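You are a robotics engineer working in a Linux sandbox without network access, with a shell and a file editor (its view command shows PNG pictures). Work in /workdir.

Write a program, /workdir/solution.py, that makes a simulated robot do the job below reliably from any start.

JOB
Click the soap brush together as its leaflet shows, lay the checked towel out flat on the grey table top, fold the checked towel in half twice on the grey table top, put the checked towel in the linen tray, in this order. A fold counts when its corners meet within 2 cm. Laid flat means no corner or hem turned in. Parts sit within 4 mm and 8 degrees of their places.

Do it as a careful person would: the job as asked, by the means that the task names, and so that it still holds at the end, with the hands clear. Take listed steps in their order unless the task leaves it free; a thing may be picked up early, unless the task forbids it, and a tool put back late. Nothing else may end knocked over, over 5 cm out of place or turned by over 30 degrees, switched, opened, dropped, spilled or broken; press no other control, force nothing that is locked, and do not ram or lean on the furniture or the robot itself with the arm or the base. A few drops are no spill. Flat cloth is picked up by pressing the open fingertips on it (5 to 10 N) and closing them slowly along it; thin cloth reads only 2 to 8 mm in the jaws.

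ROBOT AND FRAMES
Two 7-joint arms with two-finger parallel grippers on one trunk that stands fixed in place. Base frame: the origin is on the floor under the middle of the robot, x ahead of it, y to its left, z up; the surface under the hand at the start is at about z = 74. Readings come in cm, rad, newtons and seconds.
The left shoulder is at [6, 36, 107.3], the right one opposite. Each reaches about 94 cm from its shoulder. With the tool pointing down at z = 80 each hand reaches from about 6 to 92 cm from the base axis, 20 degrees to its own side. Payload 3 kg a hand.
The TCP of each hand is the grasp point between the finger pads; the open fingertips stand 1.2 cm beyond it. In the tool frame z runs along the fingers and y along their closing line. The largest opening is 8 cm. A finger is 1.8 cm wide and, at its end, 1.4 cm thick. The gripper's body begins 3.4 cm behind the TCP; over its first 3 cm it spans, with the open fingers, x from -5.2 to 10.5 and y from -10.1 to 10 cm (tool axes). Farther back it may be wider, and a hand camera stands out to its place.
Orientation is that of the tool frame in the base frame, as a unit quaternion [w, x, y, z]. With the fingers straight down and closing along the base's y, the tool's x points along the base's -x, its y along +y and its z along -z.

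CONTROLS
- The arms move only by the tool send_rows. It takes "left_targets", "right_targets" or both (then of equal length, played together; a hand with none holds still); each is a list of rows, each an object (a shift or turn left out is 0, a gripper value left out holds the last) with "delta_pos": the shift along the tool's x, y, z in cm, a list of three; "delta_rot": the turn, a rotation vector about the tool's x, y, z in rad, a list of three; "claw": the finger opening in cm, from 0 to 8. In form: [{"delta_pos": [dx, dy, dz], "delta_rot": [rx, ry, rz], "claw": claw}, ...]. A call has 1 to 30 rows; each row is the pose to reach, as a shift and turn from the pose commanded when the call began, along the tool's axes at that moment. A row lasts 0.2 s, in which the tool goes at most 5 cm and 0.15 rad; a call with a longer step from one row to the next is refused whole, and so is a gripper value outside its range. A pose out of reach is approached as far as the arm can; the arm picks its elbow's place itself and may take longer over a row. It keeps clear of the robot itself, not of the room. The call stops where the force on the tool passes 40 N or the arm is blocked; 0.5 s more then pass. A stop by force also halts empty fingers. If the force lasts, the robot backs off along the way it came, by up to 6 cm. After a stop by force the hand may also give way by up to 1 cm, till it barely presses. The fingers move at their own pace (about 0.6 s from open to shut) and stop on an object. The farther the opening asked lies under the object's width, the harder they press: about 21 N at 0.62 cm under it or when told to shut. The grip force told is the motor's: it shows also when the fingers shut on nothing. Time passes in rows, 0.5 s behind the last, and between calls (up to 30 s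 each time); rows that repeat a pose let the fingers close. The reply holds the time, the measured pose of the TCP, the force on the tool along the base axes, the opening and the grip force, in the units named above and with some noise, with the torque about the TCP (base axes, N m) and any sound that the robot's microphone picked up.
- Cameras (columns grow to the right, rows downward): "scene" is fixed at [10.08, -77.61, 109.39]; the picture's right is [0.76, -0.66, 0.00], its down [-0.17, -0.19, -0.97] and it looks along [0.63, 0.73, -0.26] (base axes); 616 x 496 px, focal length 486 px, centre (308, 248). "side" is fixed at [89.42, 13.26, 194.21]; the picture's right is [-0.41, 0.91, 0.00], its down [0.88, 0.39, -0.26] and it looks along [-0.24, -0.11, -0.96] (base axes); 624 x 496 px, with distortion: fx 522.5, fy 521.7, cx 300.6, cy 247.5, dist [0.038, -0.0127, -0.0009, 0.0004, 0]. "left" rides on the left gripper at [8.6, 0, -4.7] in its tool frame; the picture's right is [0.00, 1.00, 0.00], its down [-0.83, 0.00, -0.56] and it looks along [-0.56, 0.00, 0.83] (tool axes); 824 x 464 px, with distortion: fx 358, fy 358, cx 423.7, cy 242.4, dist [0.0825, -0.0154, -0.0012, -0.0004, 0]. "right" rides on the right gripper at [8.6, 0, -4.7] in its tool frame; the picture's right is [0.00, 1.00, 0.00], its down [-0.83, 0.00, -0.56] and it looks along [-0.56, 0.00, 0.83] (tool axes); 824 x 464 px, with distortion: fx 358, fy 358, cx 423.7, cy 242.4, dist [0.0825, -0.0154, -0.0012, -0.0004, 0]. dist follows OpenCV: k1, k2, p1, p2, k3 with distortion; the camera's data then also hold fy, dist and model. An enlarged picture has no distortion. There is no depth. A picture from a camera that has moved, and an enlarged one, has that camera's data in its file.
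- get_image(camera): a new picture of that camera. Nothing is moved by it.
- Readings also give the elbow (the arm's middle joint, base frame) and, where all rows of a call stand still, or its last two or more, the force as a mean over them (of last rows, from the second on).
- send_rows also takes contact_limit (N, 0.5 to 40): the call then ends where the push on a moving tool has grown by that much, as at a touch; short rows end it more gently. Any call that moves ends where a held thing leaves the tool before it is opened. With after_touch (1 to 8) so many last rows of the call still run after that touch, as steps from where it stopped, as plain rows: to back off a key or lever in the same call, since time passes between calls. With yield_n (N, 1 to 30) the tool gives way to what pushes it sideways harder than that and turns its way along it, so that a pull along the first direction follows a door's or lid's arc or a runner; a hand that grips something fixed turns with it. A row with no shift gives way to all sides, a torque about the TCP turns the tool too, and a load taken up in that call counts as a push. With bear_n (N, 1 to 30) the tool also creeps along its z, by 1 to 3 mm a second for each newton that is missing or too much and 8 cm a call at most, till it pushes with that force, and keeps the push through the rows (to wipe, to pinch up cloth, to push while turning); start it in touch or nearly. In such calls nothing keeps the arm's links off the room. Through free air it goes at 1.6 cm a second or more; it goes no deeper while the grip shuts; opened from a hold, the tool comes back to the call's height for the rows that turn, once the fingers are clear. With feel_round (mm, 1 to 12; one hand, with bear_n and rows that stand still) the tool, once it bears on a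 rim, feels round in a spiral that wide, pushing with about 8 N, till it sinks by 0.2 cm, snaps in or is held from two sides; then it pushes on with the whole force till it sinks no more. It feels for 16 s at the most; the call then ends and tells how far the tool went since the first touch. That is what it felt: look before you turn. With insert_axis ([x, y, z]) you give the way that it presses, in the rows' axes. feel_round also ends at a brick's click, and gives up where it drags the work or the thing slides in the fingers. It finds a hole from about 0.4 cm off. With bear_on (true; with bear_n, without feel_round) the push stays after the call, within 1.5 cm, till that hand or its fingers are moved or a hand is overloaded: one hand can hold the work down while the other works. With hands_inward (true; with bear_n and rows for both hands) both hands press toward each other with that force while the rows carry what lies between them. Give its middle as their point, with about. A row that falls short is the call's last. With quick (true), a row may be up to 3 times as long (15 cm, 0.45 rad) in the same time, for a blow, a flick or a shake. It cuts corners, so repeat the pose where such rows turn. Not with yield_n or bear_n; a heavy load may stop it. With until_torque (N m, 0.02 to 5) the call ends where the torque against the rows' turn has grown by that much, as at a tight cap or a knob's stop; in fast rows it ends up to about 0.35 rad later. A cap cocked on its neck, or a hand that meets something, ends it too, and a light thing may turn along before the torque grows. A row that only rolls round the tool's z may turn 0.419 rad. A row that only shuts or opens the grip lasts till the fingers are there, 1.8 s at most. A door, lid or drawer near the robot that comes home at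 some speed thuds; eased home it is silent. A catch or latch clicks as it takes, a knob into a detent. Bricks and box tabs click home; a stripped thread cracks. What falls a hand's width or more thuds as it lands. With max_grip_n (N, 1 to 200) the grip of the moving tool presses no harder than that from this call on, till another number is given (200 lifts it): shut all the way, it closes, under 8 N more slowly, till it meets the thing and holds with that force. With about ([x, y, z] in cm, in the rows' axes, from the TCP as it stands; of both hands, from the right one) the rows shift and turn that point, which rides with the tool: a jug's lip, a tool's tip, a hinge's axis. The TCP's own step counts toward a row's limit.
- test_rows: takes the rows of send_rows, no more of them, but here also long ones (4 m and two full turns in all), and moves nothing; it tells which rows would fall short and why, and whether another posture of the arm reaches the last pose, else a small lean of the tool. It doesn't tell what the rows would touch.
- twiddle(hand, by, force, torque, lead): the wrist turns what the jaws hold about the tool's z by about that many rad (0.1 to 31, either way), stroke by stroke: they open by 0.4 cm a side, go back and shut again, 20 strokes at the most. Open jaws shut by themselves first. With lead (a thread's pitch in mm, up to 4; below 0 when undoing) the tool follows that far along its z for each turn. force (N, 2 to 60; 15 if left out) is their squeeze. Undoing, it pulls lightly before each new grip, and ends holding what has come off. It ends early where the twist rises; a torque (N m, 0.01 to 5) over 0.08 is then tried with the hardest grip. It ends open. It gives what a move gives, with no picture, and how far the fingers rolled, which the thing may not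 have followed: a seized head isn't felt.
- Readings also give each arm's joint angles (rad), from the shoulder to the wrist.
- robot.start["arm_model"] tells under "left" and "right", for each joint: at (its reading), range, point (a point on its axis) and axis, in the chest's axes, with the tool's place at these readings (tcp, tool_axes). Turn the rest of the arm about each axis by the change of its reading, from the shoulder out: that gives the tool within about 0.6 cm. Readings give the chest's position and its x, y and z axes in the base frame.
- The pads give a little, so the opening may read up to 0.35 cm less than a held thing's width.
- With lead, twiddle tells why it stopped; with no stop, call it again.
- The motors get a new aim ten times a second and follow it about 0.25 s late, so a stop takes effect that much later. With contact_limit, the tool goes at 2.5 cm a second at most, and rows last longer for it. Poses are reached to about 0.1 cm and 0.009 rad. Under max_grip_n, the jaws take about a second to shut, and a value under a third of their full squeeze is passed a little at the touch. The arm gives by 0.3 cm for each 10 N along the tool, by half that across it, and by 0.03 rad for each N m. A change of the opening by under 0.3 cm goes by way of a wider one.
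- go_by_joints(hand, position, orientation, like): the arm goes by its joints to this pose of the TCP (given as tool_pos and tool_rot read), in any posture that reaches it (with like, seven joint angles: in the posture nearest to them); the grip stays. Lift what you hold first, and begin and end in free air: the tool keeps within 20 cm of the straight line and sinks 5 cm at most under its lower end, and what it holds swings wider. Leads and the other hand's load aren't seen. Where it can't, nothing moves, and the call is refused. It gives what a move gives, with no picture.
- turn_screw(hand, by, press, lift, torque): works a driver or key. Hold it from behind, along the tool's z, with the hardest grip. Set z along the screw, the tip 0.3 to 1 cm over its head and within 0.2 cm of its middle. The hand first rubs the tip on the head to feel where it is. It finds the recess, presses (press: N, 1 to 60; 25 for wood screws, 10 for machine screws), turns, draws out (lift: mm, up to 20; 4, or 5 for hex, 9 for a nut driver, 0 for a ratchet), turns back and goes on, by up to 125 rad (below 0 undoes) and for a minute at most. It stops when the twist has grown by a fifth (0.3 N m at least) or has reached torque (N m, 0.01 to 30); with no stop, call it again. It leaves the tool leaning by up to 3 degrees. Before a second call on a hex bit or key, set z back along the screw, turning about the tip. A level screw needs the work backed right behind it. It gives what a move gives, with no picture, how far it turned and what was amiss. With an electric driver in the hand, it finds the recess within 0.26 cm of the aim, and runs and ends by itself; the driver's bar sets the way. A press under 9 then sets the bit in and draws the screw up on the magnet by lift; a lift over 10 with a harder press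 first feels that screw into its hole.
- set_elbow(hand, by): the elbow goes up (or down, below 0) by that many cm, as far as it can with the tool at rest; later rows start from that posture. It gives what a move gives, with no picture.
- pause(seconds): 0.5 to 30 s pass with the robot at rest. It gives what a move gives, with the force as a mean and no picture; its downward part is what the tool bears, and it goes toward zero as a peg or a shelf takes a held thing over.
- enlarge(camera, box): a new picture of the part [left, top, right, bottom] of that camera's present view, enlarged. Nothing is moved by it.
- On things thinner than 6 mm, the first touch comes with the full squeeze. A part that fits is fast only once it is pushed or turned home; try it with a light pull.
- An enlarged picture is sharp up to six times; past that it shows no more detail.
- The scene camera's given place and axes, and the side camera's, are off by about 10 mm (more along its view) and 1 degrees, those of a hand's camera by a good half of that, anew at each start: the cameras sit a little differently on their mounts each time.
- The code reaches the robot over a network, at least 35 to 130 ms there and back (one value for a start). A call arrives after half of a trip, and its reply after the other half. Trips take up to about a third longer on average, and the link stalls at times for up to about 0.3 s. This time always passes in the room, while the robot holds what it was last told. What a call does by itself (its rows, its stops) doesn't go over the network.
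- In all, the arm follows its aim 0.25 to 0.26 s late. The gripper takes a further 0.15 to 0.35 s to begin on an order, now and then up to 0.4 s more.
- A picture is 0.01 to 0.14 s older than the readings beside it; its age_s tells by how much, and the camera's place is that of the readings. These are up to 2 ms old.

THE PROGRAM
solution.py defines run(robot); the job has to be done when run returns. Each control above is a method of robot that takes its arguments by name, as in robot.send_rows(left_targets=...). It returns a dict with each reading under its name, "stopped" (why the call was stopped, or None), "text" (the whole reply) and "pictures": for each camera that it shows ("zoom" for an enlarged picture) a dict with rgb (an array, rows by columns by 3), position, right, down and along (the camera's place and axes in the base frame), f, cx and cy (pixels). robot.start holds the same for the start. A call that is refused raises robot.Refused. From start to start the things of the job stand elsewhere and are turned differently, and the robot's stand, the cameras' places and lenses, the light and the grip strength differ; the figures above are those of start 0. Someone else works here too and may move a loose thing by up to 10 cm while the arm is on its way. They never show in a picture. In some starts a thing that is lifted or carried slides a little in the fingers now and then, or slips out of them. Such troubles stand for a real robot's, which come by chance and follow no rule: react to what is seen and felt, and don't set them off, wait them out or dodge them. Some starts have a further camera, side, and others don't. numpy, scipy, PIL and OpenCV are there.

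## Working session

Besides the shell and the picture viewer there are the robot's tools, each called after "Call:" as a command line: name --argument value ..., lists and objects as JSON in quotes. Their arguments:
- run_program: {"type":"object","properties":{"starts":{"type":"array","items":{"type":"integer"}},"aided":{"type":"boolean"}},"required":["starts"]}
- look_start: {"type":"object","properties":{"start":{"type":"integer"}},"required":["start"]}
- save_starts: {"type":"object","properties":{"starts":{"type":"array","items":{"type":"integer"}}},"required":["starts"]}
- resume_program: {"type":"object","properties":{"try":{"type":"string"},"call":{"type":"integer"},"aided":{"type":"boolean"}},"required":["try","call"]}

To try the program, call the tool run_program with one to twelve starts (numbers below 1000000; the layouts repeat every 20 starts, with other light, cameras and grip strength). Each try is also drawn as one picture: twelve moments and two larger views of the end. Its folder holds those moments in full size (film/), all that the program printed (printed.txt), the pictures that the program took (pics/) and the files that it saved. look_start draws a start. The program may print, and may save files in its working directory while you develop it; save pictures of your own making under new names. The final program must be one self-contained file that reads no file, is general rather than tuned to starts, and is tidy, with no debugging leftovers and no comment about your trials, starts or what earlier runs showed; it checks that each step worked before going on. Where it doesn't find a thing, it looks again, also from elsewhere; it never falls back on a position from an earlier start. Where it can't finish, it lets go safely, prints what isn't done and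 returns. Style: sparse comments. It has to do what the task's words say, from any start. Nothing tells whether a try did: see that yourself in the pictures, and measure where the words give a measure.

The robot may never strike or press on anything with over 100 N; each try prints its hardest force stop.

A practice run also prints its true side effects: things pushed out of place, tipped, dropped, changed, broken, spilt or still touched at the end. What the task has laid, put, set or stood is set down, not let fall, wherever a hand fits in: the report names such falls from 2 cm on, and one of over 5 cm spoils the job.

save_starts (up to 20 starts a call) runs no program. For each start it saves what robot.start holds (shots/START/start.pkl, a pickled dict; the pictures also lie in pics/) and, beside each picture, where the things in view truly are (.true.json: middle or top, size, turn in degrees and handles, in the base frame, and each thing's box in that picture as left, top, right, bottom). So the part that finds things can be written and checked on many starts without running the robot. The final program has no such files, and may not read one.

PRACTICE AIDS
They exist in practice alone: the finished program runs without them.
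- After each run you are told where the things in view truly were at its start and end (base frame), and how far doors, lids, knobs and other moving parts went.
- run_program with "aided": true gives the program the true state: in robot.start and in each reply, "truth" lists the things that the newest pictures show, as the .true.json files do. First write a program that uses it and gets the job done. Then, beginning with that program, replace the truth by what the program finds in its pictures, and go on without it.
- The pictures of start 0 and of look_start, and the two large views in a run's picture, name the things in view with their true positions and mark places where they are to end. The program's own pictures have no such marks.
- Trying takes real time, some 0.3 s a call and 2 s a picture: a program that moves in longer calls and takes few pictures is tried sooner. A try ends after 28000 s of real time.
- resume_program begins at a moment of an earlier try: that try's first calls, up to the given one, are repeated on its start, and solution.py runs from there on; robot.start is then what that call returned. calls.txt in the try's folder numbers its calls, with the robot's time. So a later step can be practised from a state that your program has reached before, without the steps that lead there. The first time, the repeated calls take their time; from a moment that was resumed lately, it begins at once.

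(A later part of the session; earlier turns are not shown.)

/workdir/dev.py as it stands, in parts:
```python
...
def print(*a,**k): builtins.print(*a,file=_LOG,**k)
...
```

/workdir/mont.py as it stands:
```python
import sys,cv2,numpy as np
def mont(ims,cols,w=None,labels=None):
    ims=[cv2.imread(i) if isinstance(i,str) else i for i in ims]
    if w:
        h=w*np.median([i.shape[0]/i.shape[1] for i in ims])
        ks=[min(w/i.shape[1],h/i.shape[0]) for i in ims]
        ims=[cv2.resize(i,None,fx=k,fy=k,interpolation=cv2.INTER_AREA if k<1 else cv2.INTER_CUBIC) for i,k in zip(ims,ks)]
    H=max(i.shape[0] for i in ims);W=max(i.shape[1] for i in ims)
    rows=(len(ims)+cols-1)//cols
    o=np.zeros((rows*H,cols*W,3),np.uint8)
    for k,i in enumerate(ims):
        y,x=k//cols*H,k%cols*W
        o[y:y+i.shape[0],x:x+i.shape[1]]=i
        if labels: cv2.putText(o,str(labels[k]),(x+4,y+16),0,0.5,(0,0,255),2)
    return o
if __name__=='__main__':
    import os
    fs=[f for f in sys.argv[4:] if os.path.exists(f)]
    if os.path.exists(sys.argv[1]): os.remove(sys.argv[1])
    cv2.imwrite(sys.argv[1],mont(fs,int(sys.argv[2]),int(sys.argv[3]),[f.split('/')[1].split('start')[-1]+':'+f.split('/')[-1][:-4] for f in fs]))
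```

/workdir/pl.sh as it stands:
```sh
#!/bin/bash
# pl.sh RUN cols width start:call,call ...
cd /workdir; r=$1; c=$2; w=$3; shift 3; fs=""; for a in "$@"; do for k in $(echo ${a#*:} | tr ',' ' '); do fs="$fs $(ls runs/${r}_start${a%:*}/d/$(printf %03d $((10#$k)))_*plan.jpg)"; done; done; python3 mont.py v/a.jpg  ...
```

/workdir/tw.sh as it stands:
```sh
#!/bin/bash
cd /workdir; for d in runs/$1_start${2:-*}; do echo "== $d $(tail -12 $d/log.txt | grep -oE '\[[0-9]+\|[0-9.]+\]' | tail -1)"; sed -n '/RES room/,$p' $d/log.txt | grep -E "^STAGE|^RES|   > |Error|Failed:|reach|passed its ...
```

```bash
cd /workdir && cat flat.py; python3 flat.py 102 | cut -c1-400 | head -40
```

```text
import sys,glob,re,numpy as np
rows=[]
for r in sys.argv[1:]:
  for d in sorted(glob.glob(f'runs/{r}_start*')):
    L=open(d+'/log.txt').read().split('\n'); tr=None
    for i,l in enumerate(L):
        if l.startswith('     truth'): tr=eval(l[10:])
        m=re.match(r'STAGE (-1|0) @(\d+) mid\S* ?.*?L\[(.*?)\] W\[(.*?)\] r(\S+) b(\S+) a(\S+)',l)
        if m and float(m[7])>0.955:
            C=np.array(tr[0]); D=lambda a,b:np.linalg.norm((C[a]-C[b])[:2])
            nx=next((x for x in L[i+1:] if x.startswith('STAGE')),'')
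            rows.append((float(m[6]),f"{d[5:8]}/{d.split('start')[1]}:{m[2]} s{m[1]} L{min(map(float,m[3].split()))} W{min(map(float,m[4].split()))} r{m[5]} b{m[6]} a{m[7]} | o{tr[1]} dg{min(D(0,2),D(1,3)):.1f} z{C[:,2].max()-74:.1f} "+(re.sub(r'@.*open \S+','',nx[6:]).replace('  ',' ') if m[1]=='0' else '')))
for b,s in sorted(rows):
    if b<1.6: print(s)
102/80:152 s-1 L45.3 W32.0 r1.2 b0.3 a0.973 | o0.96 dg56.9 z0.5 
102/95:584 s0 L46.3 W32.6 r0.9 b0.3 a0.991 | o0.96 dg56.8 z1.2 1 PAIRS [0.3 0.1] [ 0.3 -0.3]
102/80:404 s-1 L45.0 W32.4 r1.0 b0.4 a0.975 | o0.95 dg53.9 z3.2 
102/80:411 s0 L46.1 W32.3 r0.8 b0.4 a0.990 | o0.98 dg56.8 z0.7 1 PAIRS [-0.1 0.4] [-0.3 0.1]
102/98:447 s0 L46.6 W32.8 r0.7 b0.4 a1.000 | o0.97 dg56.9 z1.2 1 PAIRS [0.1 0.1] [ 0.2 -0.2]
102/80:159 s0 L46.7 W33.1 r0.6 b0.5 a1.013 | o1.0 dg57.4 z0.5 1 PAIRS [-0.2 0.2] [-0.3 0.2]
102/81:147 s0 L45.5 W32.8 r1.1 b0.6 a0.979 | o0.96 dg56.9 z0.2 1 PAIRS [0.2 0.2] [-0.1 0.1]
102/93:188 s0 L47.0 W33.3 r0.9 b0.6 a1.008 | o0.99 dg57.1 z0.7 1 PAIRS [-0.2 0.8] [-0.3 0.3]
102/93:272 s0 L46.7 W32.8 r0.7 b0.6 a0.998 | o0.98 dg56.6 z0.8 1 PAIRS [ 0.1 -0.6] [ 0.4 -0.9]
102/93:551 s0 L46.6 W32.7 r0.7 b0.6 a1.003 | o0.98 dg56.6 z0.9 1 PAIRS [-0.3 0.4] [-0.5 0.5]
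102/97:385 s-1 L44.9 W31.9 r1.1 b0.6 a0.968 | o0.94 dg55.2 z0.5 
102/97:392 s0 L46.6 W32.7 r0.6 b0.6 a1.000 | o0.97 dg55.7 z0.5 1 PAIRS [0. 0.3] [0.3 1.2]
102/98:145 s0 L45.7 W32.7 r1.0 b0.6 a0.980 | o0.95 dg56.8 z1.0 1 PAIRS [0.1 0.5] [ 0. -0.1]
102/84:145 s-1 L45.8 W32.0 r0.7 b0.7 a0.970 | o0.95 dg56.1 z0.1 
102/84:508 s0 L46.9 W33.3 r0.6 b0.7 a1.007 | o0.99 dg56.1 z0.7 1 PAIRS [0.4 0.8] [0.1 1. ]
102/85:385 s0 L45.8 W33.0 r0.8 b0.7 a0.996 | o0.98 dg55.3 z0.7 1 PAIRS [0.4 0. ] [-1.1 -2.1]
102/87:225 s-1 L45.4 W32.1 r1.2 b0.7 a0.970 | o0.95 dg56.6 z1.2 
102/87:428 s0 L46.2 W32.0 r1.0 b0.7 a0.982 | o0.96 dg54.1 z1.0 1 PAIRS [-0.6 3.2] [-0.1 0.2]
102/91:300 s-1 L46.0 W30.7 r1.0 b0.7 a0.966 | o0.94 dg51.8 z0.1 
102/80:311 s0 L46.9 W32.1 r0.7 b0.8 a0.992 | o0.97 dg56.8 z0.7 1 PAIRS [-0.2 0.4] [-0.3 -0.2]
102/84:360 s0 L46.8 W32.8 r0.7 b0.8 a0.997 | o0.97 dg56.5 z0.9 1 PAIRS [-0.1 0. ] [0. 0.7]
102/84:483 s-1 L46.4 W31.5 r0.5 b0.8 a0.979 | o0.97 dg55.6 z1.9 
102/84:632 s-1 L44.2 W32.3 r1.3 b0.8 a0.959 | o0.94 dg54.5 z0.6 
102/87:232 s0 L46.7 W33.0 r0.7 b0.8 a1.007 | o0.99 dg57.1 z0.8 1 PAIRS [0. 0.2] [-0.1 -0.4]
102/87:421 s-1 L45.8 W31.7 r1.0 b0.8 a0.979 | o0.96 dg53.9 z1.0 
102/84:473 s-1 L46.4 W30.5 r0.7 b0.9 a0.965 | o0.96 dg55.3 z2.5 
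102/98:691 s-1 L44.8 W31.7 r1.8 b0.9 a0.957 | o0.94 dg56.1 z2.0 
102/80:304 s-1 L46.2 W30.9 r1.1 b1.0 a0.978 | o0.97 dg56.7 z0.7 
102/84:152 s0 L46.9 W32.7 r0.8 b1.0 a0.998 | o0.98 dg56.9 z0.1 1 PAIRS [0.2 0. ] [-0.4 -0.1]
102/85:155 s-1 L44.3 W32.0 r1.9 b1.0 a0.957 | o0.94 dg53.9 z1.8 
102/85:378 s-1 L44.4 W32.8 r0.9 b1.0 a0.970 | o0.94 dg54.7 z0.8 
102/85:566 s-1 L45.2 W32.4 r1.1 b1.0 a0.975 | o0.94 dg53.6 z0.8 
102/87:580 s-1 L46.8 W31.5 r1.5 b1.0 a0.999 | o0.97 dg54.6 z1.0 
102/87:587 s-1 L46.8 W31.6 r1.5 b1.0 a0.998 | o0.99 dg54.7 z1.1 
102/87:665 s0 L46.8 W32.2 r1.1 b1.0 a0.981 | o0.95 dg52.4 z1.4 1 PAIRS [-0.2 3.9] [-0.5 2.3]
102/93:391 s0 L46.4 W32.4 r1.2 b1.0 a0.984 | o0.96 dg54.6 z1.4 1 PAIRS [-0.2 0.8] [-0.3 0.6]
102/97:478 s0 L46.5 W32.7 r0.8 b1.0 a0.999 | o0.97 dg54.8 z0.5 1 PAIRS [1.3 2. ] [0.3 0.6]
102/85:263 s0 L46.7 W33.4 r0.8 b1.1 a1.008 | o0.98 dg54.8 z0.9 1 PAIRS [0.1 0.4] [-0.2 3.4]
102/85:573 s0 L46.7 W33.1 r0.9 b1.1 a1.008 | o0.98 dg54.3 z0.9 1 PAIRS [ 0.5 -0.2] [-1. -2.6]
102/87:554 s-1 L46.8 W31.6 r0.8 b1.1 a0.989 | o0.96 dg55.4 z1.1 
```

```bash
cd /workdir && cat src/b_cam.py | head -130
```

```text
class View:
    """A picture with the place of its camera; mount corrects that place (shift and turn, camera axes)."""

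    def __init__(self, picture, mount=None):
        self.rgb = np.asarray(picture["rgb"], np.uint8)
        self.lens = np.array([[picture["f"], 0, picture["cx"] - 0.5],
                              [0, picture.get("fy", picture["f"]), picture["cy"] - 0.5], [0, 0, 1]], float)
        self.warp = np.array(picture.get("dist", np.zeros(5)), float)
        self.told = (np.array(picture["position"], float),
                     np.array([picture["right"], picture["down"], picture["along"]], float).T)
        self.clear = np.ones(self.rgb.shape[:2], np.uint8)
        self.remount(np.zeros(6) if mount is None else mount)

    def remount(self, mount):
        self.eye = self.told[0] + self.told[1] @ mount[:3]
        self.axes = self.told[1] @ turn(mount[3:])

    def pixels(self, points):
        q = (np.asarray(points, float) - self.eye) @ self.axes
        x, y = (np.clip(q[..., i] / np.maximum(q[..., 2], 1e-3), -1.5, 1.5) for i in (0, 1))
        k1, k2, p1, p2, k3 = self.warp
        rr = x * x + y * y
        gain = 1 + rr * (k1 + rr * (k2 + rr * k3))
        u = x * gain + 2 * p1 * x * y + p2 * (rr + 2 * x * x)
        v = y * gain + p1 * (rr + 2 * y * y) + 2 * p2 * x * y
        return np.stack([self.lens[0, 0] * u + self.lens[0, 2], self.lens[1, 1] * v + self.lens[1, 2]], -1)

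    def own_rays(self, pixels):
        flat = cv2.undistortPointsIter(np.asarray(pixels, float).reshape(-1, 1, 2), self.lens, self.warp, None, None,
                                       (cv2.TERM_CRITERIA_COUNT, 20, 0)).reshape(-1, 2)
        rays = np.column_stack([flat, np.ones(len(flat))])
        return rays / np.linalg.norm(rays, axis=1, keepdims=True)

    def rays(self, pixels):
        return self.own_rays(pixels) @ self.axes.T

    def hide(self, points):
        """Marks the outline of a convex body as not to be looked at."""
        if ((points - self.eye) @ self.axes[:, 2]).min() > 0.5:
            cv2.fillConvexPoly(self.clear, cv2.convexHull(self.pixels(points).astype(np.int32)), 0)

    def tones(self):
        return np.dstack(tones(self.rgb))

    def sample(self, points):
        """The tones at a table of points, and whether each is in sight."""
        uv = self.pixels(points).astype(np.float32).reshape(-1, points.shape[-2], 2)
        return (cv2.remap(self.tones, uv, None, cv2.INTER_LINEAR, borderMode=cv2.BORDER_REPLICATE).reshape(points.shape),
                cv2.remap(self.clear, uv, None, cv2.INTER_NEAREST).reshape(points.shape[:-1]) > 0)

    def edges(self, points, outward, tone=None):
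        """For each row of points, how plainly an edge runs along it (at most 1), and the share of it in sight."""
        (inside, a), (outside, b) = self.sample(points - outward), self.sample(points + outward)
        step = 10 * np.linalg.norm(inside - outside, axis=-1) if tone is None else (inside - outside) @ np.array(tone)
        seen = a & b
        return (seen * step / (1 + np.abs(step))).sum(-1) / np.maximum(seen.sum(-1), 0.5 * seen.shape[-1]), seen.mean(-1)

    def slide(self, point, z):
        """The point at height z on the line of sight through the given one."""
        ray = np.asarray(point, float) - self.eye
        return self.eye + ray * ((z - self.eye[2]) / ray[..., 2:])


def meet(eyes, rays):
    """The points nearest to bundles of lines; both arrays are (points, lines, 3)."""
    across = np.eye(3) - rays[..., :, None] * rays[..., None, :]
    return np.linalg.solve(across.sum(1) + 1e-9 * np.eye(3), (across @ eyes[..., None]).sum(1))[..., 0]


def match_features(views):
    """Pairs of sight lines to the same spots: (view, view, own ray, own ray) as arrays."""
    sift = cv2.SIFT_create(900, contrastThreshold=0.025)
    found = []
    for view in views:
        keys, codes = sift.detectAndCompute(cv2.cvtColor(view.rgb, cv2.COLOR_RGB2GRAY), None)
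        found.append((view.own_rays(np.array([k.pt for k in keys]) - 0.25), codes) if len(keys) > 9 else None)
    pairs = []
    for i, j in itertools.combinations([k for k, f in enumerate(found) if f], 2):
        base = unit(views[j].eye - views[i].eye)
        normals = np.cross(base, found[i][0] @ views[i].axes.T)
        normals /= np.linalg.norm(normals, axis=1, keepdims=True)
        near = (np.abs(normals @ (found[j][0] @ views[j].axes.T).T) < 0.06).astype(np.uint8)
        for two in cv2.BFMatcher().knnMatch(found[i][1], found[j][1], 2, near):
            if len(two) == 2 and two[0].distance < 0.7 * two[1].distance:
                pairs.append((i, j, found[i][0][two[0].queryIdx], found[j][0][two[0].trainIdx]))
    return [np.array(column) for column in zip(*pairs)]


def fit_mounts(views, owners):
    """Finds how the hand cameras sit, so that sight lines meet. Returns the mounts and the points seen."""
    pairs = match_features(views)
    if not pairs or len(pairs[0]) < 60:
        raise Failed("the hand cameras see too little to be aligned")
    index = np.column_stack(pairs[:2])
    own = np.stack(pairs[2:], 1)

    def lines(x):
        for view, hand in zip(views, owners):
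            view.remount(x[:6] if hand == "left" else x[6:])
        axes = np.array([v.axes for v in views])[index]
        return np.array([v.eye for v in views])[index], (axes @ own[..., None])[..., 0]

    def gaps(x):
        eyes, rays = lines(x)
        base = eyes[:, 1] - eyes[:, 0]
        n0, n1 = np.cross(base, rays[:, 0]), np.cross(base, rays[:, 1])
        return 358 * (n0 * rays[:, 1]).sum(1) / np.sqrt((n0 ** 2).sum(1) + (n1 ** 2).sum(1))

    prior = 0.3 / np.tile([0.5, 0.5, 0.5, 0.01, 0.01, 0.01], 2)
    x = np.zeros(12)
    for scale in (3.0, 1.0, 0.4):
        x = optimize.least_squares(lambda v: np.concatenate([gaps(v), prior * v]), x, loss="cauchy", f_scale=scale,
                                   x_scale=1 / prior, max_nfev=15).x
    eyes, rays = lines(x)
    sound = (np.abs(gaps(x)) < 0.7) & ((rays[:, 0] * rays[:, 1]).sum(1) < 0.99)
    return {"left": x[:6], "right": x[6:]}, meet(eyes[sound], rays[sound])


class Plan:
    """A picture redrawn on a level plane as seen from above, x upward and y to the left."""

    def __init__(self, view, middle, half, z, cell=0.1):
        self.view, self.z, self.cell = view, z, cell
        self.origin = np.asarray(middle, float)[:2] + half
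        rows, cols = np.mgrid[:int(2 * half[0] / cell), :int(2 * half[1] / cell)]
        self.xy = np.stack([self.origin[0] - cell * rows, self.origin[1] - cell * cols], -1)
        uv = view.pixels(np.dstack([self.xy, np.full(rows.shape, z)])).astype(np.float32)
```

```bash
cd /workdir && cat > seq.py <<'E'
import sys,glob,re
# compact per-start sequence: action -> result
for d in sorted(glob.glob(f'runs/{sys.argv[1]}_start{sys.argv[2] if len(sys.argv)>2 else "*"}')):
    L=open(d+'/log.txt').read().split('\n'); out=[]; act=[]; t=''
    for l in L:
        m=re.match(r'\d+ \[(\d+)\|',l)
        if m: t=m[1]
        if l.startswith('   > '):
            w=l[5:].split()
            k={'hang':'U','smooth':'sm','skim':'sk','renew':'rn','turn':'TO','lay':'lay'+''.join(x[0] for x in w[1:]),'LOST':'!'+' '.join(w[1:])[:22],'comb':'cb','hem':'hem','shift':'sh'}.get(w[0])
            if k and (not act or act[-1]!=k): act.append(k)
        if l.startswith('STAGE'):
            s=re.match(r'STAGE (\S+) @(\d+)',l); b=re.search(r' b(\S+) a(\S+)',l); o=re.search(r'open (\S+)',l); dg=re.search(r'dg (\S+)/(\S+)',l); sp=re.search(r'SPREAD (\S+)',l)
            r=f"{'+'.join(act)}@{s[2]}"+(f" S{s[1]}" if s[1]!='-1' else '')+(f" sp{sp[1]}" if sp else '')
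            if s[1] in('-1','0') and not sp: r+=(f" a{b[2][:4]} b{b[1]}" if b else f" o{o[1]}" if o else '')+(f" d{max(float(dg[1]),float(dg[2]))}" if dg else '')
            out.append(r); act=[]
        if re.match(r'RES (brush False|DONE)|.*Error|.*Failed:',l) and 'time is up' not in l: out.append(l[:80])
    print('==',d[5:],t,'|',' ; '.join(out).replace('a0.','a.').replace('o0.','o.'))
E
python3 seq.py 102; python3 seq.py 151 '1[01][2581]'
```

```text
== 102_start80 3137 | @116 o.23 ; U@152 a.97 b0.3 ; sm@159 S0 a1.01 b0.5 ; @173 S1 ; @186 o.3 ; U@238 o.44 ; U@297 a.92 b0.5 ; sm@304 a.97 b1.0 ; sm@311 S0 a.99 b0.8 ; @325 S1 ; @338 sp3.9 ; U@397 a.93 b1.4 ; sm@404 a.97 b0.4 ; sm@411 S0 a.99 b0.4 ; @425 S1 ; @438 S2 sp1.0 ; U@522 o.41 ; U@604 o.61 ; U+!stopped in row 14 (rig@628 o.19 ; U@695 a.96 b2.2
== 102_start81 3079 | @112 o.22 ; U@147 S0 a.97 b0.6 ; @161 S1 ; @174 sp5.0 ; U@233 o.38 ; !stopped in row 14 (lef@244 o.16 ; U@335 a.93 b2.7 ; sk@341 a.97 b2.1 ; lay-F@353 a.97 b1.9 ; sk@359 a.98 b2.1 ; rn+!the pinch did not take@369 a.95 b1.8 ; rn+!the pinch did not take@379 a.96 b1.9 ; rn@403 o.89 ; sk@409 a.95 b2.2 ; U@457 o.43 ; U@495 o.47 ; U@534 o.48 ; U@597 o.54 ; U+!stopped in row 3 (righ@620 o.25 ; U+!the hand fell short of@673 a.12 b3.7 ; <run_path>.Failed: the towel shows nowhere on the table
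== 102_start84 3002 | @110 o.25 ; U@145 a.97 b0.7 ; sm@152 S0 a.99 b1.0 ; @163 S1 ; @176 sp1.1 ; U@264 o.56 ; !the pinch did not take@278 o.56 ; !the pinch did not take@289 o.56 ; U@353 a.93 b0.9 ; sm@360 S0 a.99 b0.8 ; @371 S1 ; @384 S2 sp1.5 ; U@427 o.81 ; rn@451 o.9 ; sk@463 a.93 b0.8 ; sm@473 a.96 b0.9 ; sm@483 a.97 b0.8 ; lay-F@495 a.98 b1.4 ; sm@502 a1.00 b1.3 ; sk@508 S0 a1.00 b0.7 ; @519 S1 ; @532 sp2.3 ; U@591 a.97 b1.4 ; sm@598 a1.00 b1.2 ; sk@608 a1.01 b1.2 ; rn@632 a.95 b0.8 ; sm@639 a.99 b1.4 ; sk@645 a.99 b1.5 ; rn@669 a.95 b1.7 ; sk@678 a.99 b1.3
== 102_start85 3014 | @112 o.26 ; U@155 a.95 b1.0 ; sm@162 a1.00 b1.5 ; sk@168 a.99 b1.3 ; lay-F@180 o.94 ; sk@189 a1.01 b1.3 ; sm@196 a1.01 b1.3 ; rn@220 a.91 b1.0 ; lay-T@233 a.84 b3.5 ; rn@257 a.94 b2.1 ; sk@263 S0 a1.00 b1.1 ; @278 S1 ; @291 sp4.2 ; U@360 o.85 ; lay-F@372 o.93 ; sk@378 a.97 b1.0 ; sm@385 S0 a.99 b0.7 ; @399 S1 ; @412 S2 sp3.8 ; U@498 o.31 ; U@566 a.97 b1.0 ; sm@573 S0 a1.00 b1.1 ; @587 S1 ; @600 sp4.8
== 102_start87 3444 | @110 a.22 b2.2 ; U+!stopped in row 3 (left@145 o.21 ; !the pinch did not take@156 o.22 ; U@225 a.97 b0.7 ; sm@232 S0 a1.00 b0.8 ; @246 S1 ; @259 o.27 ; U@329 o.56 ; U@389 a.86 b0.5 ; rn@414 a.94 b0.9 ; sm@421 a.97 b0.8 ; sm@428 S0 a.98 b0.7 ; @442 S1 ; @455 sp3.7 ; U@523 o.84 ; rn@547 a.94 b0.8 ; sm@554 a.98 b1.1 ; sm@561 a.99 b1.1 ; lay-F@573 a.95 b1.0 ; sm@580 a.99 b1.0 ; sm@587 a.99 b1.0 ; rn@611 a.89 b0.7 ; lay-T@623 a.84 b1.1 ; U@658 a.96 b1.1 ; sm@665 S0 a.98 b1.0 ; @676 S1 ; @689 sp3.7 ; U@778 o.58
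== 102_start88 3035 | @110 o.24 ; U@194 a.94 b1.3 ; sm@201 a.98 b1.6 ; sk@210 a.98 b1.5 ; U@245 a.95 b1.4 ; sm@252 a.99 b1.5 ; sk@261 a1.00 b1.3 ; U@296 a.95 b1.3 ; sm@303 a1.00 b1.5 ; sk@312 a.98 b1.2 ; U@347 a.90 b1.3 ; rn@379 o.92 ; sk@385 a.99 b2.6 ; U@437 a.95 b2.7 ; sk@446 a1.00 b2.8 ; rn@478 a.94 b2.7 ; sk@484 a.99 b3.3 ; U@536 o.91 ; sk@542 a.97 b2.6 ; rn+!the pinch did not take@552 a.94 b2.4 ; rn+!the pinch did not take@562 a.94 b2.5 ; rn@595 a.90 b3.2 ; rn+!the pinch did not take@606 a.89 b3.1 ; !the pinch did not take@617 a.91 b3.0 ; sk@623 a.96 b2.7 ; rn@655 o.91 ; sk@661 a.99 b3.1 ; U@713 a.94 b2.5 ; sk@725 a.95 b3.9
== 102_start91 3020 | @110 a.22 b4.4 ; U@161 o.49 ; U@264 o.52 ; U@300 a.96 b0.7 ; sm@307 a.99 b1.8 ; sk@310 a.99 b1.8 ; lay-F@322 a.96 b3.1 ; sk@328 a.99 b2.5 ; rn@360 o.92 ; sk@363 o.92 ; lay-F+!the pinch did not take@373 a.94 b3.1 ; lay-T+!the pinch did not take@383 a.94 b2.9 ; U@435 a.91 b2.1 ; rn+!the pinch did not take@445 a.91 b1.9 ; rn+!the pinch did not take@455 a.92 b1.9 ; lay-F@467 a.82 b1.6 ; rn@491 a.93 b3.4 ; sk@500 a.95 b1.8 ; U@535 a.94 b1.3 ; sm@542 a.98 b1.4 ; sk@551 a.95 b1.2 ; U@594 a.92 b1.4 ; sm@601 a.97 b1.6 ; sk@613 a.96 b1.1 ; sm@620 a.94 b3.2 ; rn@660 a.89 b1.2
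== 102_start93 3093 | !the head is not where +!the chamber slipped ou@139 o.24 ; U@175 a.98 b1.5 ; sm@182 a1.00 b1.4 ; sk@188 S0 a1.00 b0.6 ; @202 S1 ; @215 sp6.2 ; U@259 o.9 ; sk@265 a.94 b0.6 ; sm@272 S0 a.99 b0.6 ; @287 S1 ; @300 sp4.0 ; U@384 a.93 b0.8 ; sm@391 S0 a.98 b1.0 ; @405 S1 ; @418 sp3.6 ; U@478 a.83 b0.8 ; rn@504 o.86 ; lay-F+!the pinch did not take@514 a.88 b3.3 ; rn@538 a.96 b1.3 ; sm@545 a.99 b1.6 ; sk@551 S0 a1.00 b0.6 ; @565 S1 ; @578 o.28 ; U+!no room for the hand@666 o.56 ; U@691 a.76 b0.9 ; rn@715 o.84
== 102_start95 3342 | @112 o.24 ; U@163 o.43 ; U@202 o.49 ; U@240 o.44 ; !the pinch did not take@255 o.44 ; !the pinch did not take@270 o.45 ; U+!the towel slipped out@310 o.29 ; U@365 a.97 b1.1 ; sm@372 S0 a.99 b1.1 ; @386 S1 ; @399 sp3.8 ; U@477 a.95 b1.4 ; sm@484 a.98 b1.5 ; sk@490 S0 a.99 b1.1 ; @504 S1 ; @517 sp4.2 ; U@577 a.94 b0.5 ; sm@584 S0 a.99 b0.3 ; @598 S1 ; @611 S2 sp1.2 ; U@702 a.95 b1.2
== 102_start96 3202 | !the head was missed+!the head is not where @154 a.22 b4.2 ; U@210 a.96 b1.7 ; sk@216 a.99 b1.7 ; sm@223 a1.00 b2.0 ; lay-F@235 a.98 b1.7 ; sk@241 a.98 b1.8 ; rn@273 a.96 b3.2 ; sk@282 o.93 ; lay-F+!the pinch did not take@295 a.92 b4.1 ; rn+!the pinch did not take@308 a.92 b2.6 ; U+!stopped in row 15 (rig@331 o.19 ; U@371 o.66 ; U@414 o.91 ; sk@417 o.91 ; lay-F@429 a.98 b2.2 ; sk@435 a1.00 b1.8 ; rn@459 a.95 b1.6 ; sm@466 a.99 b1.8 ; sk@475 a1.00 b1.5 ; rn+!the pinch did not take@485 a.96 b1.4 ; rn@509 a.91 b1.2 ; sm@516 a.98 b1.8 ; sk@525 a.92 b1.2 ; !the pinch did not take@539 a.93 b0.9 ; sm@549 a.97 b1.1 ; lay-F+!the pinch did not take@562 a.97 b1.8 ; rn+!the pinch did not take@575 a.97 b1.8 ; rn@599 a.95 b4.0 ; sk@605 a.97 b1.5 ; sm@612 a.98 b1.8 ; rn+!the pinch did not take@622 a.95 b1.7 ; U@696 o.5 ; U@755 o.81 ; U+!the hand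 fell short of@772 o.38 ; !the pinch did not take@783 o.38 ; U@846 a.93 b0.7
== 102_start97 3072 | @113 o.2 ; U+!the hand fell short of@157 o.59 ; U@250 a.94 b0.5 ; sm@257 a.95 b0.5 ; sm@264 a.96 b2.9 ; sk@273 a.88 b0.6 ; U@311 o.59 ; !stopped in row 11 (lef@325 o.44 ; U@385 a.96 b0.6 ; sm@392 S0 a1.00 b0.6 ; @406 S1 ; @419 sp5.0 ; U@472 o.94 ; sk@478 S0 a.99 b1.0 ; @492 S1 ; @505 sp5.0 ; U@549 o.85 ; rn@574 S0 a.97 b1.1 ; @588 a.52 b1.0 ; !the pinch did not take@602 a.51 b0.7 ; U@651 a.95 b1.4
== 102_start98 3149 | @110 o.22 ; U@145 S0 a.98 b0.6 ; @159 S1 ; @172 S2 sp0.9 ; U+!no room for the hand@234 o.59 ; U@281 a.90 b3.6 ; sk@287 a.90 b0.9 ; sm@294 a.94 b0.5 ; sm@301 a.95 b3.1 ; rn@325 a.95 b2.1 ; sk@334 a.95 b1.2 ; sm@344 a.95 b1.7 ; lay-F@356 o.9 ; sk@365 a.99 b2.8 ; rn@389 o.62 ; U@440 a.95 b0.7 ; sm@447 S0 a1.00 b0.4 ; @461 S1 ; @474 S2 sp1.6 ; U@518 o.88 ; lay-F@530 a.94 b2.5 ; sk@536 a.97 b2.3 ; rn@568 a.96 b3.1 ; sk@574 a.97 b2.5 ; rn@600 o.85 ; lay-F+!the pinch did not take@611 o.84 ; U@691 a.95 b0.9
== 151_start101 2306 | @115 o.22 ; U@159 a.96 b2.5 d4.2 ; U+!the hand fell short of@184 o.19 ; U@231 a.91 b0.4 d6.5 ; TO+!no room for the hand@235 a.90 b0.4 d6.5 ; TO+!no room for the hand@239 a.91 b0.4 d6.5 ; TO+!no room for the hand@243 a.90 b0.3 d6.5 ; U@278 a.90 b1.0 d6.1 ; TO+!no room for the hand@282 a.89 b1.0 d6.1 ; TO+!no room for the hand@286 a.90 b1.0 d6.1 ; TO+!no room for the hand@290 a.90 b1.0 d6.1 ; U@326 a.91 b0.5 d10.1 ; TO+!the pinch did not take@343 a.87 b0.6 d5.2 ; TO+!no room for the hand@347 a.86 b0.6 d5.2 ; TO+!no room for the hand@351 a.87 b0.6 d5.2 ; U@386 a.89 b0.4 d8.0 ; TO+!the hand fell short of@400 a.84 b0.7 d6.8 ; TO+!no room for the hand@404 a.85 b0.6 d6.8 ; TO+!no room for the hand@408 a.85 b0.6 d6.8 ; U@443 a.80 b0.5 ; TO+!the hand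 fell short of@458 a.79 b1.3 ; !the pinch did not take@469 a.79 b1.3 ; U@504 a.87 b0.6 d11.8 ; TO+!the hand fell short of@519 a.84 b1.5 d10.2
== 151_start102 2594 | !the head was missed+!the head is not where @134 o.24 ; U@177 o.83 ; U@212 o.84 ; TO+!no room for the hand@216 o.84 ; TO+!no room for the hand@220 o.84 ; TO+!no room for the hand@224 o.84 ; U+!the hand fell short of@249 a.17 b3.8 ; !the pinch did not take@260 o.18 ; U@336 a.79 b2.2 ; TO@353 a.92 b0.6 d7.2 ; TO@370 a.92 b0.4 d6.7 ; TO@387 a.92 b0.4 d7.1 ; TO@404 a.92 b0.4 d6.8 ; U@441 o.51 ; U@468 o.49 ; U@543 a.92 b3.7 d7.3
== 151_start105 2378 | !the chamber was missed+!the chamber is not whe@130 o.26 ; U@161 o.27 ; U@232 o.55 ; U+!stopped in row 6 (left@268 o.17 ; U@327 a.92 b4.0 d6.3 ; TO@346 a.98 b0.8 d2.1 ; sk@352 a.98 b0.6 d1.8 ; sm@359 a1.00 b0.8 d1.6 ; TO@377 a1.00 b1.0 d1.6 ; sk@386 S0 a.99 b0.4 d0.4 ; @398 S1 ; !the doubled towel coul@449 a.43 b0.2 ; U@504 o.37 ; U+!the hand fell short of@529 a.16 b1.7
== 151_start108 2302 | !the chamber slipped ou@125 o.24 ; !the pinch did not take@139 o.24 ; U@207 o.8 ; TO+!stopped in row 9 (left@213 o.8 ; TO+!stopped in row 9 (left@219 o.8 ; TO+!stopped in row 9 (left@225 o.8 ; !stopped in row 5 (left@237 o.81 ; U+!stopped in row 3 (left@273 a.18 b2.7 ; U@332 a.94 b1.7 d6.4 ; TO+!the pinch did not take@348 a.92 b0.7 d4.7 ; TO+!stopped in row 7 (righ@354 a.92 b0.7 d4.7 ; TO+!stopped in row 8 (left@360 a.92 b0.8 d4.7 ; U@403 o.77 ; U@466 o.54 ; U@501 o.87 d8.6 ; TO+!the pinch did not take@517 a.87 b2.3 d6.3
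== 151_start111 2378 | !the head is not where @119 a.22 b4.4 ; U@169 o.53 ; U@220 o.84 ; TO+!no room for the hand@224 o.84 ; U@260 a.98 b1.6 d5.5 ; TO+!no room for the hand@264 a.98 b1.6 d5.5 ; sk@270 a1.00 b1.7 d5.4 ; TO+!the pinch did not take@288 a.92 b1.7 d5.2 ; TO+!no room for the hand@292 a.92 b1.8 d5.2 ; sk@301 a1.01 b2.0 d5.4 ; TO+!no room for the hand@308 a1.00 b2.0 d5.4 ; sk@314 a1.01 b2.0 d5.4 ; U+!stopped in row 2 (left@345 o.19 ; U@386 o.38 ; U@432 o.73 ; TO+!the pinch did not take@453 o.88 d10.9 ; U@508 o.73 ; TO+!the pinch did not take@531 o.79
```

```bash
cd /workdir && python3 seq.py 151 '10[47]'; python3 seq.py 151 110; cat corn.py; ./tw.sh 151 101 | cut -c1-420 | grep hang | head -9
```

```text
== 151_start104 2336 | @111 o.25 ; U@146 a.92 b3.0 d6.8 ; TO+!no room for the hand@150 a.92 b2.9 d6.8 ; sk@156 a.92 b0.3 d4.7 ; sm@163 a.90 b1.0 d5.6 ; TO+!no room for the hand@167 a.90 b1.0 d5.6 ; sk@173 a.90 b0.8 d5.2 ; TO+!no room for the hand@177 a.90 b0.8 d5.2 ; sk@183 a.90 b0.5 d4.8 ; sm@190 a.89 b0.7 d5.2 ; sm@200 a.87 b0.7 d5.4 ; TO+!no room for the hand@207 a.87 b0.7 d5.4 ; U@242 a.98 b1.6 d1.3 ; TO+!no room for the hand@246 a.98 b1.6 d1.3 ; sk@252 a1.00 b2.0 d1.3 ; TO+!no room for the hand@256 a1.00 b2.0 d1.3 ; sk@262 a1.00 b2.0 d1.3 ; TO+!no room for the hand@266 a1.00 b2.1 d1.3 ; sk@272 a1.00 b2.0 d1.3 ; TO+!no room for the hand@276 a1.00 b2.0 d1.3 ; sk@282 a1.00 b1.9 d1.1 ; !the pinch did not take@296 a.99 b1.8 d1.5 ; TO+!the hand fell short of@317 a.90 b1.7 d1.5 ; TO+!no room for the hand@324 a.90 b1.8 d1.5 ; U@352 o.53 ; U@404 o.51 ; U@503 o.4 ; U@539 a.94 b1.1 d2.8 ; sm@546 S0 a.98 b0.9 d2.2 ; @557 S1
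== 151_start107 2379 | @126 a.22 b2.3 ; U@162 a.95 b1.4 d2.6 ; TO+!the hand fell short of@177 a.89 b0.5 d0.5 ; TO+!no room for the hand@181 a.89 b0.5 d0.5 ; TO+!no room for the hand@185 a.89 b0.4 d0.5 ; U@230 o.88 d4.0 ; TO+!no room for the hand@234 o.88 d4.0 ; TO+!no room for the hand@238 o.88 d4.0 ; sk@250 o.86 d6.1 ; TO@269 S0 a1.00 b0.4 d0.8 ; @280 S1 ; @306 S2 sp1.3 ; @320 S2 sp1.0 ; U@355 a.96 b1.2 d2.8 ; sm@362 a.99 b1.0 d2.3 ; sk@368 a.99 b1.0 d1.4 ; TO+!the hand fell short of@383 a.90 b0.5 d1.1 ; TO+!no room for the hand@387 a.90 b0.5 d1.1 ; TO+!no room for the hand@391 a.90 b0.6 d1.1 ; U@426 a.95 b0.9 d2.8 ; TO+!the hand fell short of@441 a.89 b0.5 d1.4 ; TO+!no room for the hand@445 a.89 b0.5 d1.4 ; TO+!no room for the hand@449 a.89 b0.5 d1.4 ; U+!stopped in row 2 (left@485 a.17 b3.6 ; !the pinch did not take@496 a.18 b3.2 ; U@561 a.98 b1.5 d4.5
== 151_start110 2341 | @111 o.21 ; U+!the towel slipped out@135 o.26 ; U@182 a.95 b0.7 d3.6 ; sm@189 a1.00 b1.1 d3.0 ; sk@195 a.98 b1.3 d2.8 ; TO+!stopped in row 12 (rig@200 a.99 b1.4 d2.7 ; sk@209 o.79 ; U@254 o.8 ; TO+!stopped in row 10 (lef@260 o.8 ; TO+!stopped in row 10 (lef@266 o.8 ; TO+!stopped in row 9 (left@272 o.8 ; !stopped in row 12 (lef@288 o.48 ; U@349 a.90 b0.8 d6.0 ; TO+!the hand fell short of@355 a.90 b0.7 d6.0 ; TO+!stopped in row 9 (righ@361 a.90 b0.7 d6.0 ; TO@380 a.91 b0.7 d5.3 ; TO+!the pinch did not take@398 a.87 b0.7 d5.1 ; U@442 a.89 b0.5 d5.6 ; TO@460 a.94 b0.4 d4.8 ; TO+!the hand fell short of@475 a.88 b0.2 d5.0 ; TO+!stopped in row 10 (lef@481 a.88 b0.2 d5.0 ; TO+!stopped in row 10 (lef@487 a.88 b0.2 d5.0 ; U@522 a.95 b0.9 d2.9 ; sm@529 S0 a1.00 b1.1 d2.4 ; @540 S1
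"""corn.py RUN cols start:call,call ... -> crops of the bluntest corner (or k after slash)"""
import sys,glob
exec(open('/workdir/dev.py').read())
ims=[]
for a in sys.argv[3:]:
    s,cs=a.split(':')
    for c in cs.split(','):
        c,_,k=c.partition('/')
        f=glob.glob(f'runs/{sys.argv[1]}_start{s}/d/{int(c):03d}_*.png')[0]; v=loadview(f,pickle.load(open(f'cache/m{s}.pkl','rb')))
        C=np.array(v.truth['checked towel']['own_corners']); cl=Cloth(Plan(v,C.mean(0)[:2],(19,27),74.2)); h=Sheet(cl.outline)
        k=int(k) if k else h.blunt.argmax(); p=h.corners[k]; i=np.linalg.norm(C[:,:2]-p,axis=1).argmin(); m=p+2.5*np.sign(h.middle-p)
        g=np.stack(np.meshgrid(np.linspace(5,-5,240),np.linspace(5,-5,240),indexing='ij'),-1)+m
        im=cv2.remap(v.rgb,v.pixels(np.dstack([g,np.full((240,240),74.2)])).astype(np.float32),None,cv2.INTER_CUBIC)[:,:,::-1].copy()
        q=(m+5-v.slide(C[i],74.2)[:2])*24; cv2.circle(im,(int(q[1]),int(q[0])),3,(0,0,255),1)
        cv2.putText(im,f'{s}:{c} c{i} z{C[i,2]-74:.1f} b{h.blunt[k]:.1f}',(2,14),0,0.5,(0,0,255),1); ims.append(im)
n=int(sys.argv[2]); ims+=[ims[0]*0]*(-len(ims)%n)
cv2.imwrite('v/a.jpg',np.vstack([np.hstack(ims[i:i+n]) for i in range(0,len(ims),n)]))
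 S -1 @115 open 0.22;l 0.27;hang l 55.6;c[ -0 -12] 0.44;r 0.03;c[ -0 -13] 0.44;r 0.3;span 52.45;weave r 35;c[ 11 -10] 0.13;r 0.29;span 42.06;
 S -1 @159 mid[-2 0] L[47 45.3] W[33.3 31.9] r1.8 b2.5 a0.963 open 0.95 dg 0.2/4.2;l 0.25;hang l 49.45;c[ 2 -10] 0.73;r 0.46;178 trail<unravel out of reach;LOST the hand fell short of its aim;181 stand_over<find out of reach;182 unwind;
 S -1 @184 open 0.19;l 0.32;hang l 46.9;c[ 5 -11] 0.2;r 0.3;hang r 54.85;c[ 3 12] 0.35;l 0.26;span 56.58;weave l 56;c[7 6] 0.65;l 0.17;span 39.37;
 S -1 @243 mid[-2 -0] L[44 41.9] W[33.2 32.3] r0.7 b0.3 a0.909 open 0.89 dg 3.8/6.5;l 0.21;hang l 57.25;c[ 3 -11] 0.77;r 0.27;span 55.95;weave r 35;c[ 8 -9] 0.16;r 0.27;span 41.44;
 S -1 @290 mid[-2 -1] L[43.7 42.3] W[32.4 32.3] r1.4 b1.0 a0.900 open 0.89 dg 4.9/6.1;l 0.25;hang l 55.6;c[ 7 -7] 0.81;r 0.31;span 52.53;312 peek<open_diagonal out of reach;weave r 37;c[ 5 -11] 0.4;r 1.35;span 42.62;323 stand_over<find out of reach;324 unwind;
 S -1 @351 mid[-3 -2] L[44.4 44.2] W[30.6 30.5] r0.7 b0.6 a0.870 open 0.92 dg 5.2/5.2;l 0.34;hang l 53.2;c[ 8 -11] 0.47;r 0.28;span 53.82;weave r 34;c[ 9 -8] 0.36;r 0.3;span 38.82;
 S -1 @408 mid[-3 -0] L[43.1 43.7] W[30.7 30.6] r0.6 b0.6 a0.850 open 0.9 dg 6.8/5.5;l 0.35;hang l 51.4;c[ 7 -15] 0.5;r 0.51;span 53.11;weave r 24;c[ 1 -9] 0.75;r 1.29;span 39.31;
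 S -1 @469 mid[-3 -3] L[41.3 41.1] W[30.7 29.9] r0.9 b1.3 a0.795 open 0.84;l 0.36;hang l 52.15;c[ 4 -10] 0.52;r 0.44;span 50.67;weave r 38;c[ 7 -9] 0.67;r 1.37;span 38.95;
```

```bash
cd /workdir && ./pl.sh 151 4 400 101:159,231,278,326 104:146,242 110:182,349 && ls runs/151_start101/d | grep -E "^1[2-5]" | grep png
```

```text
123_trail_right.png
126_peek_right.png
134_peek_right.png
146_peek_right.png
159_find_right.png
```

View /workdir/v/a.jpg

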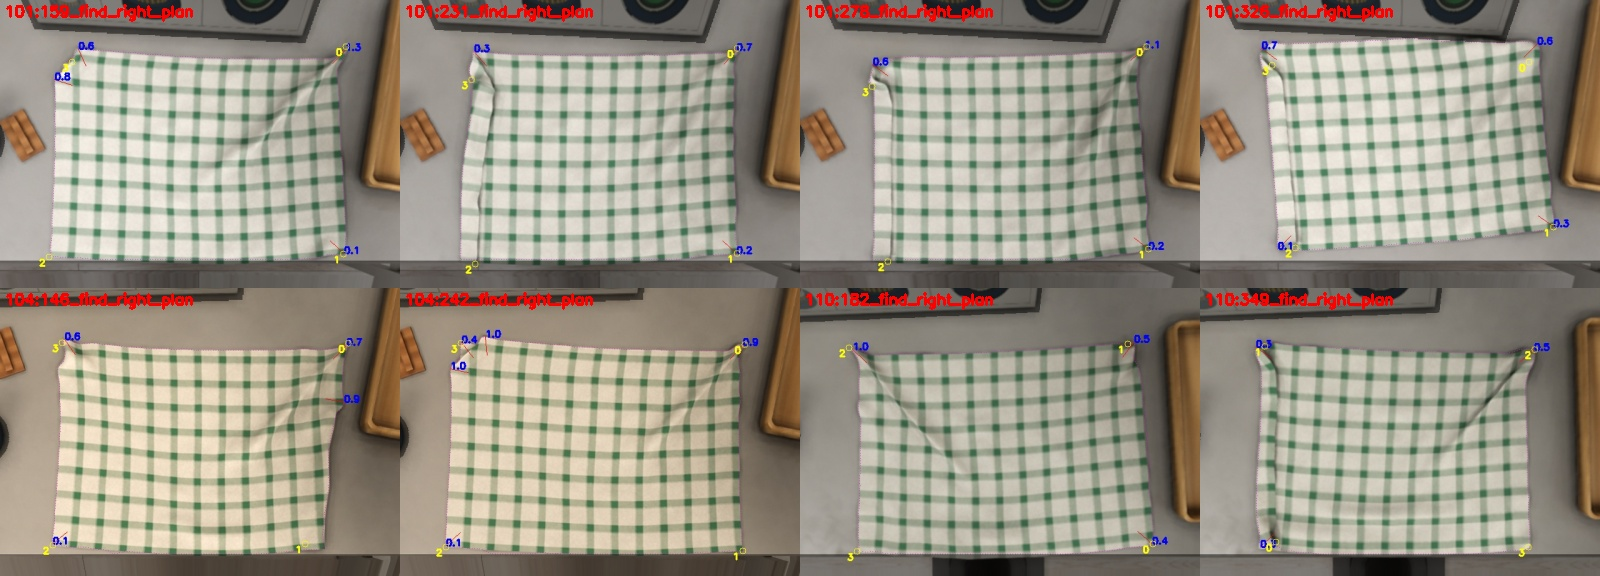

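```bash
cd /workdir && grep -E "^(19[3-9]|200) " runs/151_start110/log.txt | cut -c1-330; echo; grep -E "^(14[4-9]) |sheet" runs/151_start104/log.txt | grep -A3 -B1 "^146" | cut -c1-250; echo; grep -E "^(16[3-9]|17[0-4]) " runs/151_start107/log.txt | cut -c1-300; python3 - <<'E'
import pickle
for n in range(100,112):
    d=pickle.load(open(f'/workdir/cache/site{n}.pkl','rb')); print(n,round(d['front'],1),d['tray'][0].round(),d['leaflet'][0].round(),d['rest'][0].round(),d['dish'][0].round())
E
sed -n 160,228p src/b_cam.py
```

```text
193 [624|352.6] stand_over<find l:[47.4,26.9,111.7] w5.01 g0 F[-1,0,0] r:[56.6,-3.8,114.6] w0.43 g0 F[0,0,1]
194 [625|354.0] stand_over<find r:[56.6,-3.8,114.6] w8.0 g0 F[1,0,0]
196 [630|357.4] touch<drag l:[39.8,9.8,78.2] w3.42 g0 F[0,0,-1] r:[41.9,-27.9,78.0] w4.09 g0 F[-1,0,0] stops so far: 1, the hardest at 40 N stopped in row 12 (right hand): the force on the tool passed its limit at 40 N (the readings are from after th
197 [632|358.6] release<let_go l:[39.8,9.8,78.2] w5.01 g0 F[0,0,0] r:[41.9,-27.9,78.0] w4.99 g0 F[1,0,0] stops so far: 1, the hardest at 40 N
198 [634|361.8] stand_over<find l:[47.5,27.0,111.9] w5.01 g0 F[0,0,0] r:[56.2,-3.7,114.0] w4.99 g0 F[0,0,-1] stops so far: 1, the hardest at 40 N
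199 [635|362.9] stand_over<find r:[56.2,-3.8,114.1] w7.98 g0 F[-1,1,0] stops so far: 1, the hardest at 40 N


163 [376|266.6] touch<drag l:[47.8,28.4,77.7] w3.01 g0 F[0,0,-1] r:[48.7,-11.2,77.6] w3.49 g0 F[1,0,1]
164 [379|268.6] touch<drag l:[47.9,28.4,75.8] w3.01 g0 F[0,0,0] r:[48.7,-11.4,75.8] w3.18 g0 F[0,0,0]
165 [383|270.4] touch<drag l:[47.9,28.4,75.4] w3.02 g0 F[0,0,2] r:[48.8,-11.4,75.4] w2.91 g0 F[0,0,4]
166 [387|272.6] slide<drag l:[43.6,28.3,75.4] w3.01 g0 F[1,0,2] r:[43.5,-11.2,75.4] w2.99 g0 F[0,0,6]
167 [391|275.6] stand_over<find l:[57.4,39.4,111.8] w3.01 g0 F[1,0,0] r:[54.6,8.1,114.2] w2.99 g0 F[1,0,0]
168 [392|277.6] stand_over<find r:[54.6,8.1,114.3] w7.95 g0 F[0,0,0]
170 [396|283.9] take_jutting<turn_over l:[39.0,30.4,76.6] w7.97 g0 F[0,0,0] r:[38.8,-13.4,76.5] w7.95 g0 F[0,0,0]
171 [397|284.9] take_jutting<turn_over l:[39.9,30.4,75.4] w7.97 g0 F[-1,0,0] r:[39.8,-13.4,75.6] w7.95 g0 F[0,1,0] right hand out of reach, approached as far as the arm can: row 2 (row 2: joint 6 at its end (1 is at the shoul
172 [400|289.1] release<let_go l:[39.9,30.3,75.4] w4.97 g0 F[1,0,0] r:[39.8,-13.4,75.6] w5.24 g0 F[0,0,0]
173 [401|290.8] stand_over<find l:[40.0,30.4,84.4] w4.97 g0 F[0,0,0] r:[39.8,-13.2,87.6] w5.02 g0 F[0,0,0] left hand out of reach, approached as far as the arm can: row 4 (row 4: the arm can't take that pose from this
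174 [403|294.9] unwind<stand_over l:[57.6,39.2,112.0] w4.97 g0 F[1,0,0] r:[39.8,-13.2,87.6] w5.02 g0 F[0,0,0]
100 42.0 [ 72. -29.] [80. 25.] [65. 46.] [56. 48.]
101 47.2 [ 72. -42.] [83.  1.] [66. 25.] [66. 33.]
102 47.2 [ 72. -40.] [87.  6.] [81. 18.] [66. 33.]
103 42.0 [ 66. -27.] [82. 22.] [71. 46.] [60. 48.]
104 46.8 [ 78. -37.] [87. 17.] [78. 34.] [65. 38.]
105 37.1 [ 60. -43.] [76. 10.] [67. 28.] [56. 33.]
106 51.9 [ 82. -32.] [93. 24.] [79. 41.] [71. 44.]
107 42.2 [ 62. -30.] [83. 20.] [69. 41.] [59. 43.]
108 42.2 [ 64. -35.] [80.  9.] [83. 37.] [59. 38.]
109 42.0 [ 72. -31.] [79. 22.] [69. 36.] [59. 43.]
110 32.0 [ 53. -42.] [70. 12.] [62. 33.] [51. 33.]
111 47.1 [ 72. -24.] [86. 15.] [82. 44.] [65. 49.]
    return cv2.morphologyEx(mask.astype(np.uint8), cv2.MORPH_OPEN, disc(radius)) > 0


def blobs(mask, least=1):
    """The connected pieces of a mask, largest first."""
    count, labels, stats, _ = cv2.connectedComponentsWithStats(mask.astype(np.uint8))
    order = sorted(range(1, count), key=lambda k: -stats[k, cv2.CC_STAT_AREA])
    return [labels == k for k in order[:25] if stats[k, cv2.CC_STAT_AREA] >= least]


def blur(layer, sigma):
    return cv2.GaussianBlur(np.asarray(layer, np.float32), (0, 0), sigma)


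def tones(rgb, sigma=0.8):
    """Brightness, greenness and warmth on a log scale, on which shading changes only the first."""
    r, g, b = np.moveaxis(np.log(blur(rgb, sigma) + 3), -1, 0)
    return (r + g + b) / 3, g - (r + b) / 2, r - b


def spread_over(layer, known, sigma):
    """A smooth continuation of a layer from where it is known."""
    small = [cv2.resize(np.float32(a), None, fx=0.125, fy=0.125, interpolation=cv2.INTER_AREA)
             for a in (layer * known, known)]
    level = float(np.median(layer[known])) if known.any() else float(np.median(layer))
    field = (blur(small[0], sigma / 8) + 1e-3 * level) / (blur(small[1], sigma / 8) + 1e-3)
    return cv2.resize(field, layer.shape[::-1])


class Eyes:
    """Takes pictures with the hand cameras."""

    SIGHT = unit([-0.44, 0.0, 0.90])

    def __init__(self, robot, arms):
        self.robot, self.arms = robot, arms
        self.mounts = {h: np.zeros(6) for h in HANDS}
        self.first = {h: (robot.start["pictures"][h], *arms.pose(h)) for h in HANDS}

    def pose_for(self, hand, target, distance, yaw=0.0, pitch=-0.45):
        """A pose from which the target is seen clear of the fingers, from as steep as the arm allows."""
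        for lean in np.arange(pitch, 0.9, 0.05):
            rotation = down(yaw, lean)
            position = np.asarray(target, float) - rotation @ (CAMERA + distance * self.SIGHT)
            if self.arms.extent(hand, position, rotation) < ARM_LENGTH - 3.0:
                break
        return position, rotation

    def look(self, hand, points=None):
        """A view from this hand, enlarged to the given points if there are any."""
        position, rotation = self.arms.pose(hand)
        if points is None:
            picture = self.robot.get_image(camera=hand)["pictures"][hand]
        else:
            picture, p0, r0 = self.first[hand]
            uv = View(picture, self.mounts[hand]).pixels((points - position) @ rotation @ r0.T + p0)
            size = np.array(picture["rgb"].shape[1::-1])
            low = np.clip(uv.min(0), 0, size - 80)
            high = np.clip(uv.max(0), low + 80, size)
            picture = self.robot.enlarge(camera=hand, box=[int(v) for v in (*low, *high)])["pictures"]["zoom"]
        view = View(picture, self.mounts[hand])
        for side in (-1, 1):
            inner = self.arms.width(hand) / 2 - 0.2
            finger = np.vstack([lattice((-1.1, 1.1), (inner, inner + 1.9), (-0.5, TIP + 0.1)),
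                                lattice((-1.3, 1.3), (inner, inner + 3.6), (-3.4,))])
            view.hide(finger * [1, side, 1] @ rotation.T + position)
        position, rotation = self.arms.pose(OTHER[hand])
        view.hide(lattice((-5, 5), (-10.5, 10.5), (-12, -3)) @ rotation.T + position)
        return view
```

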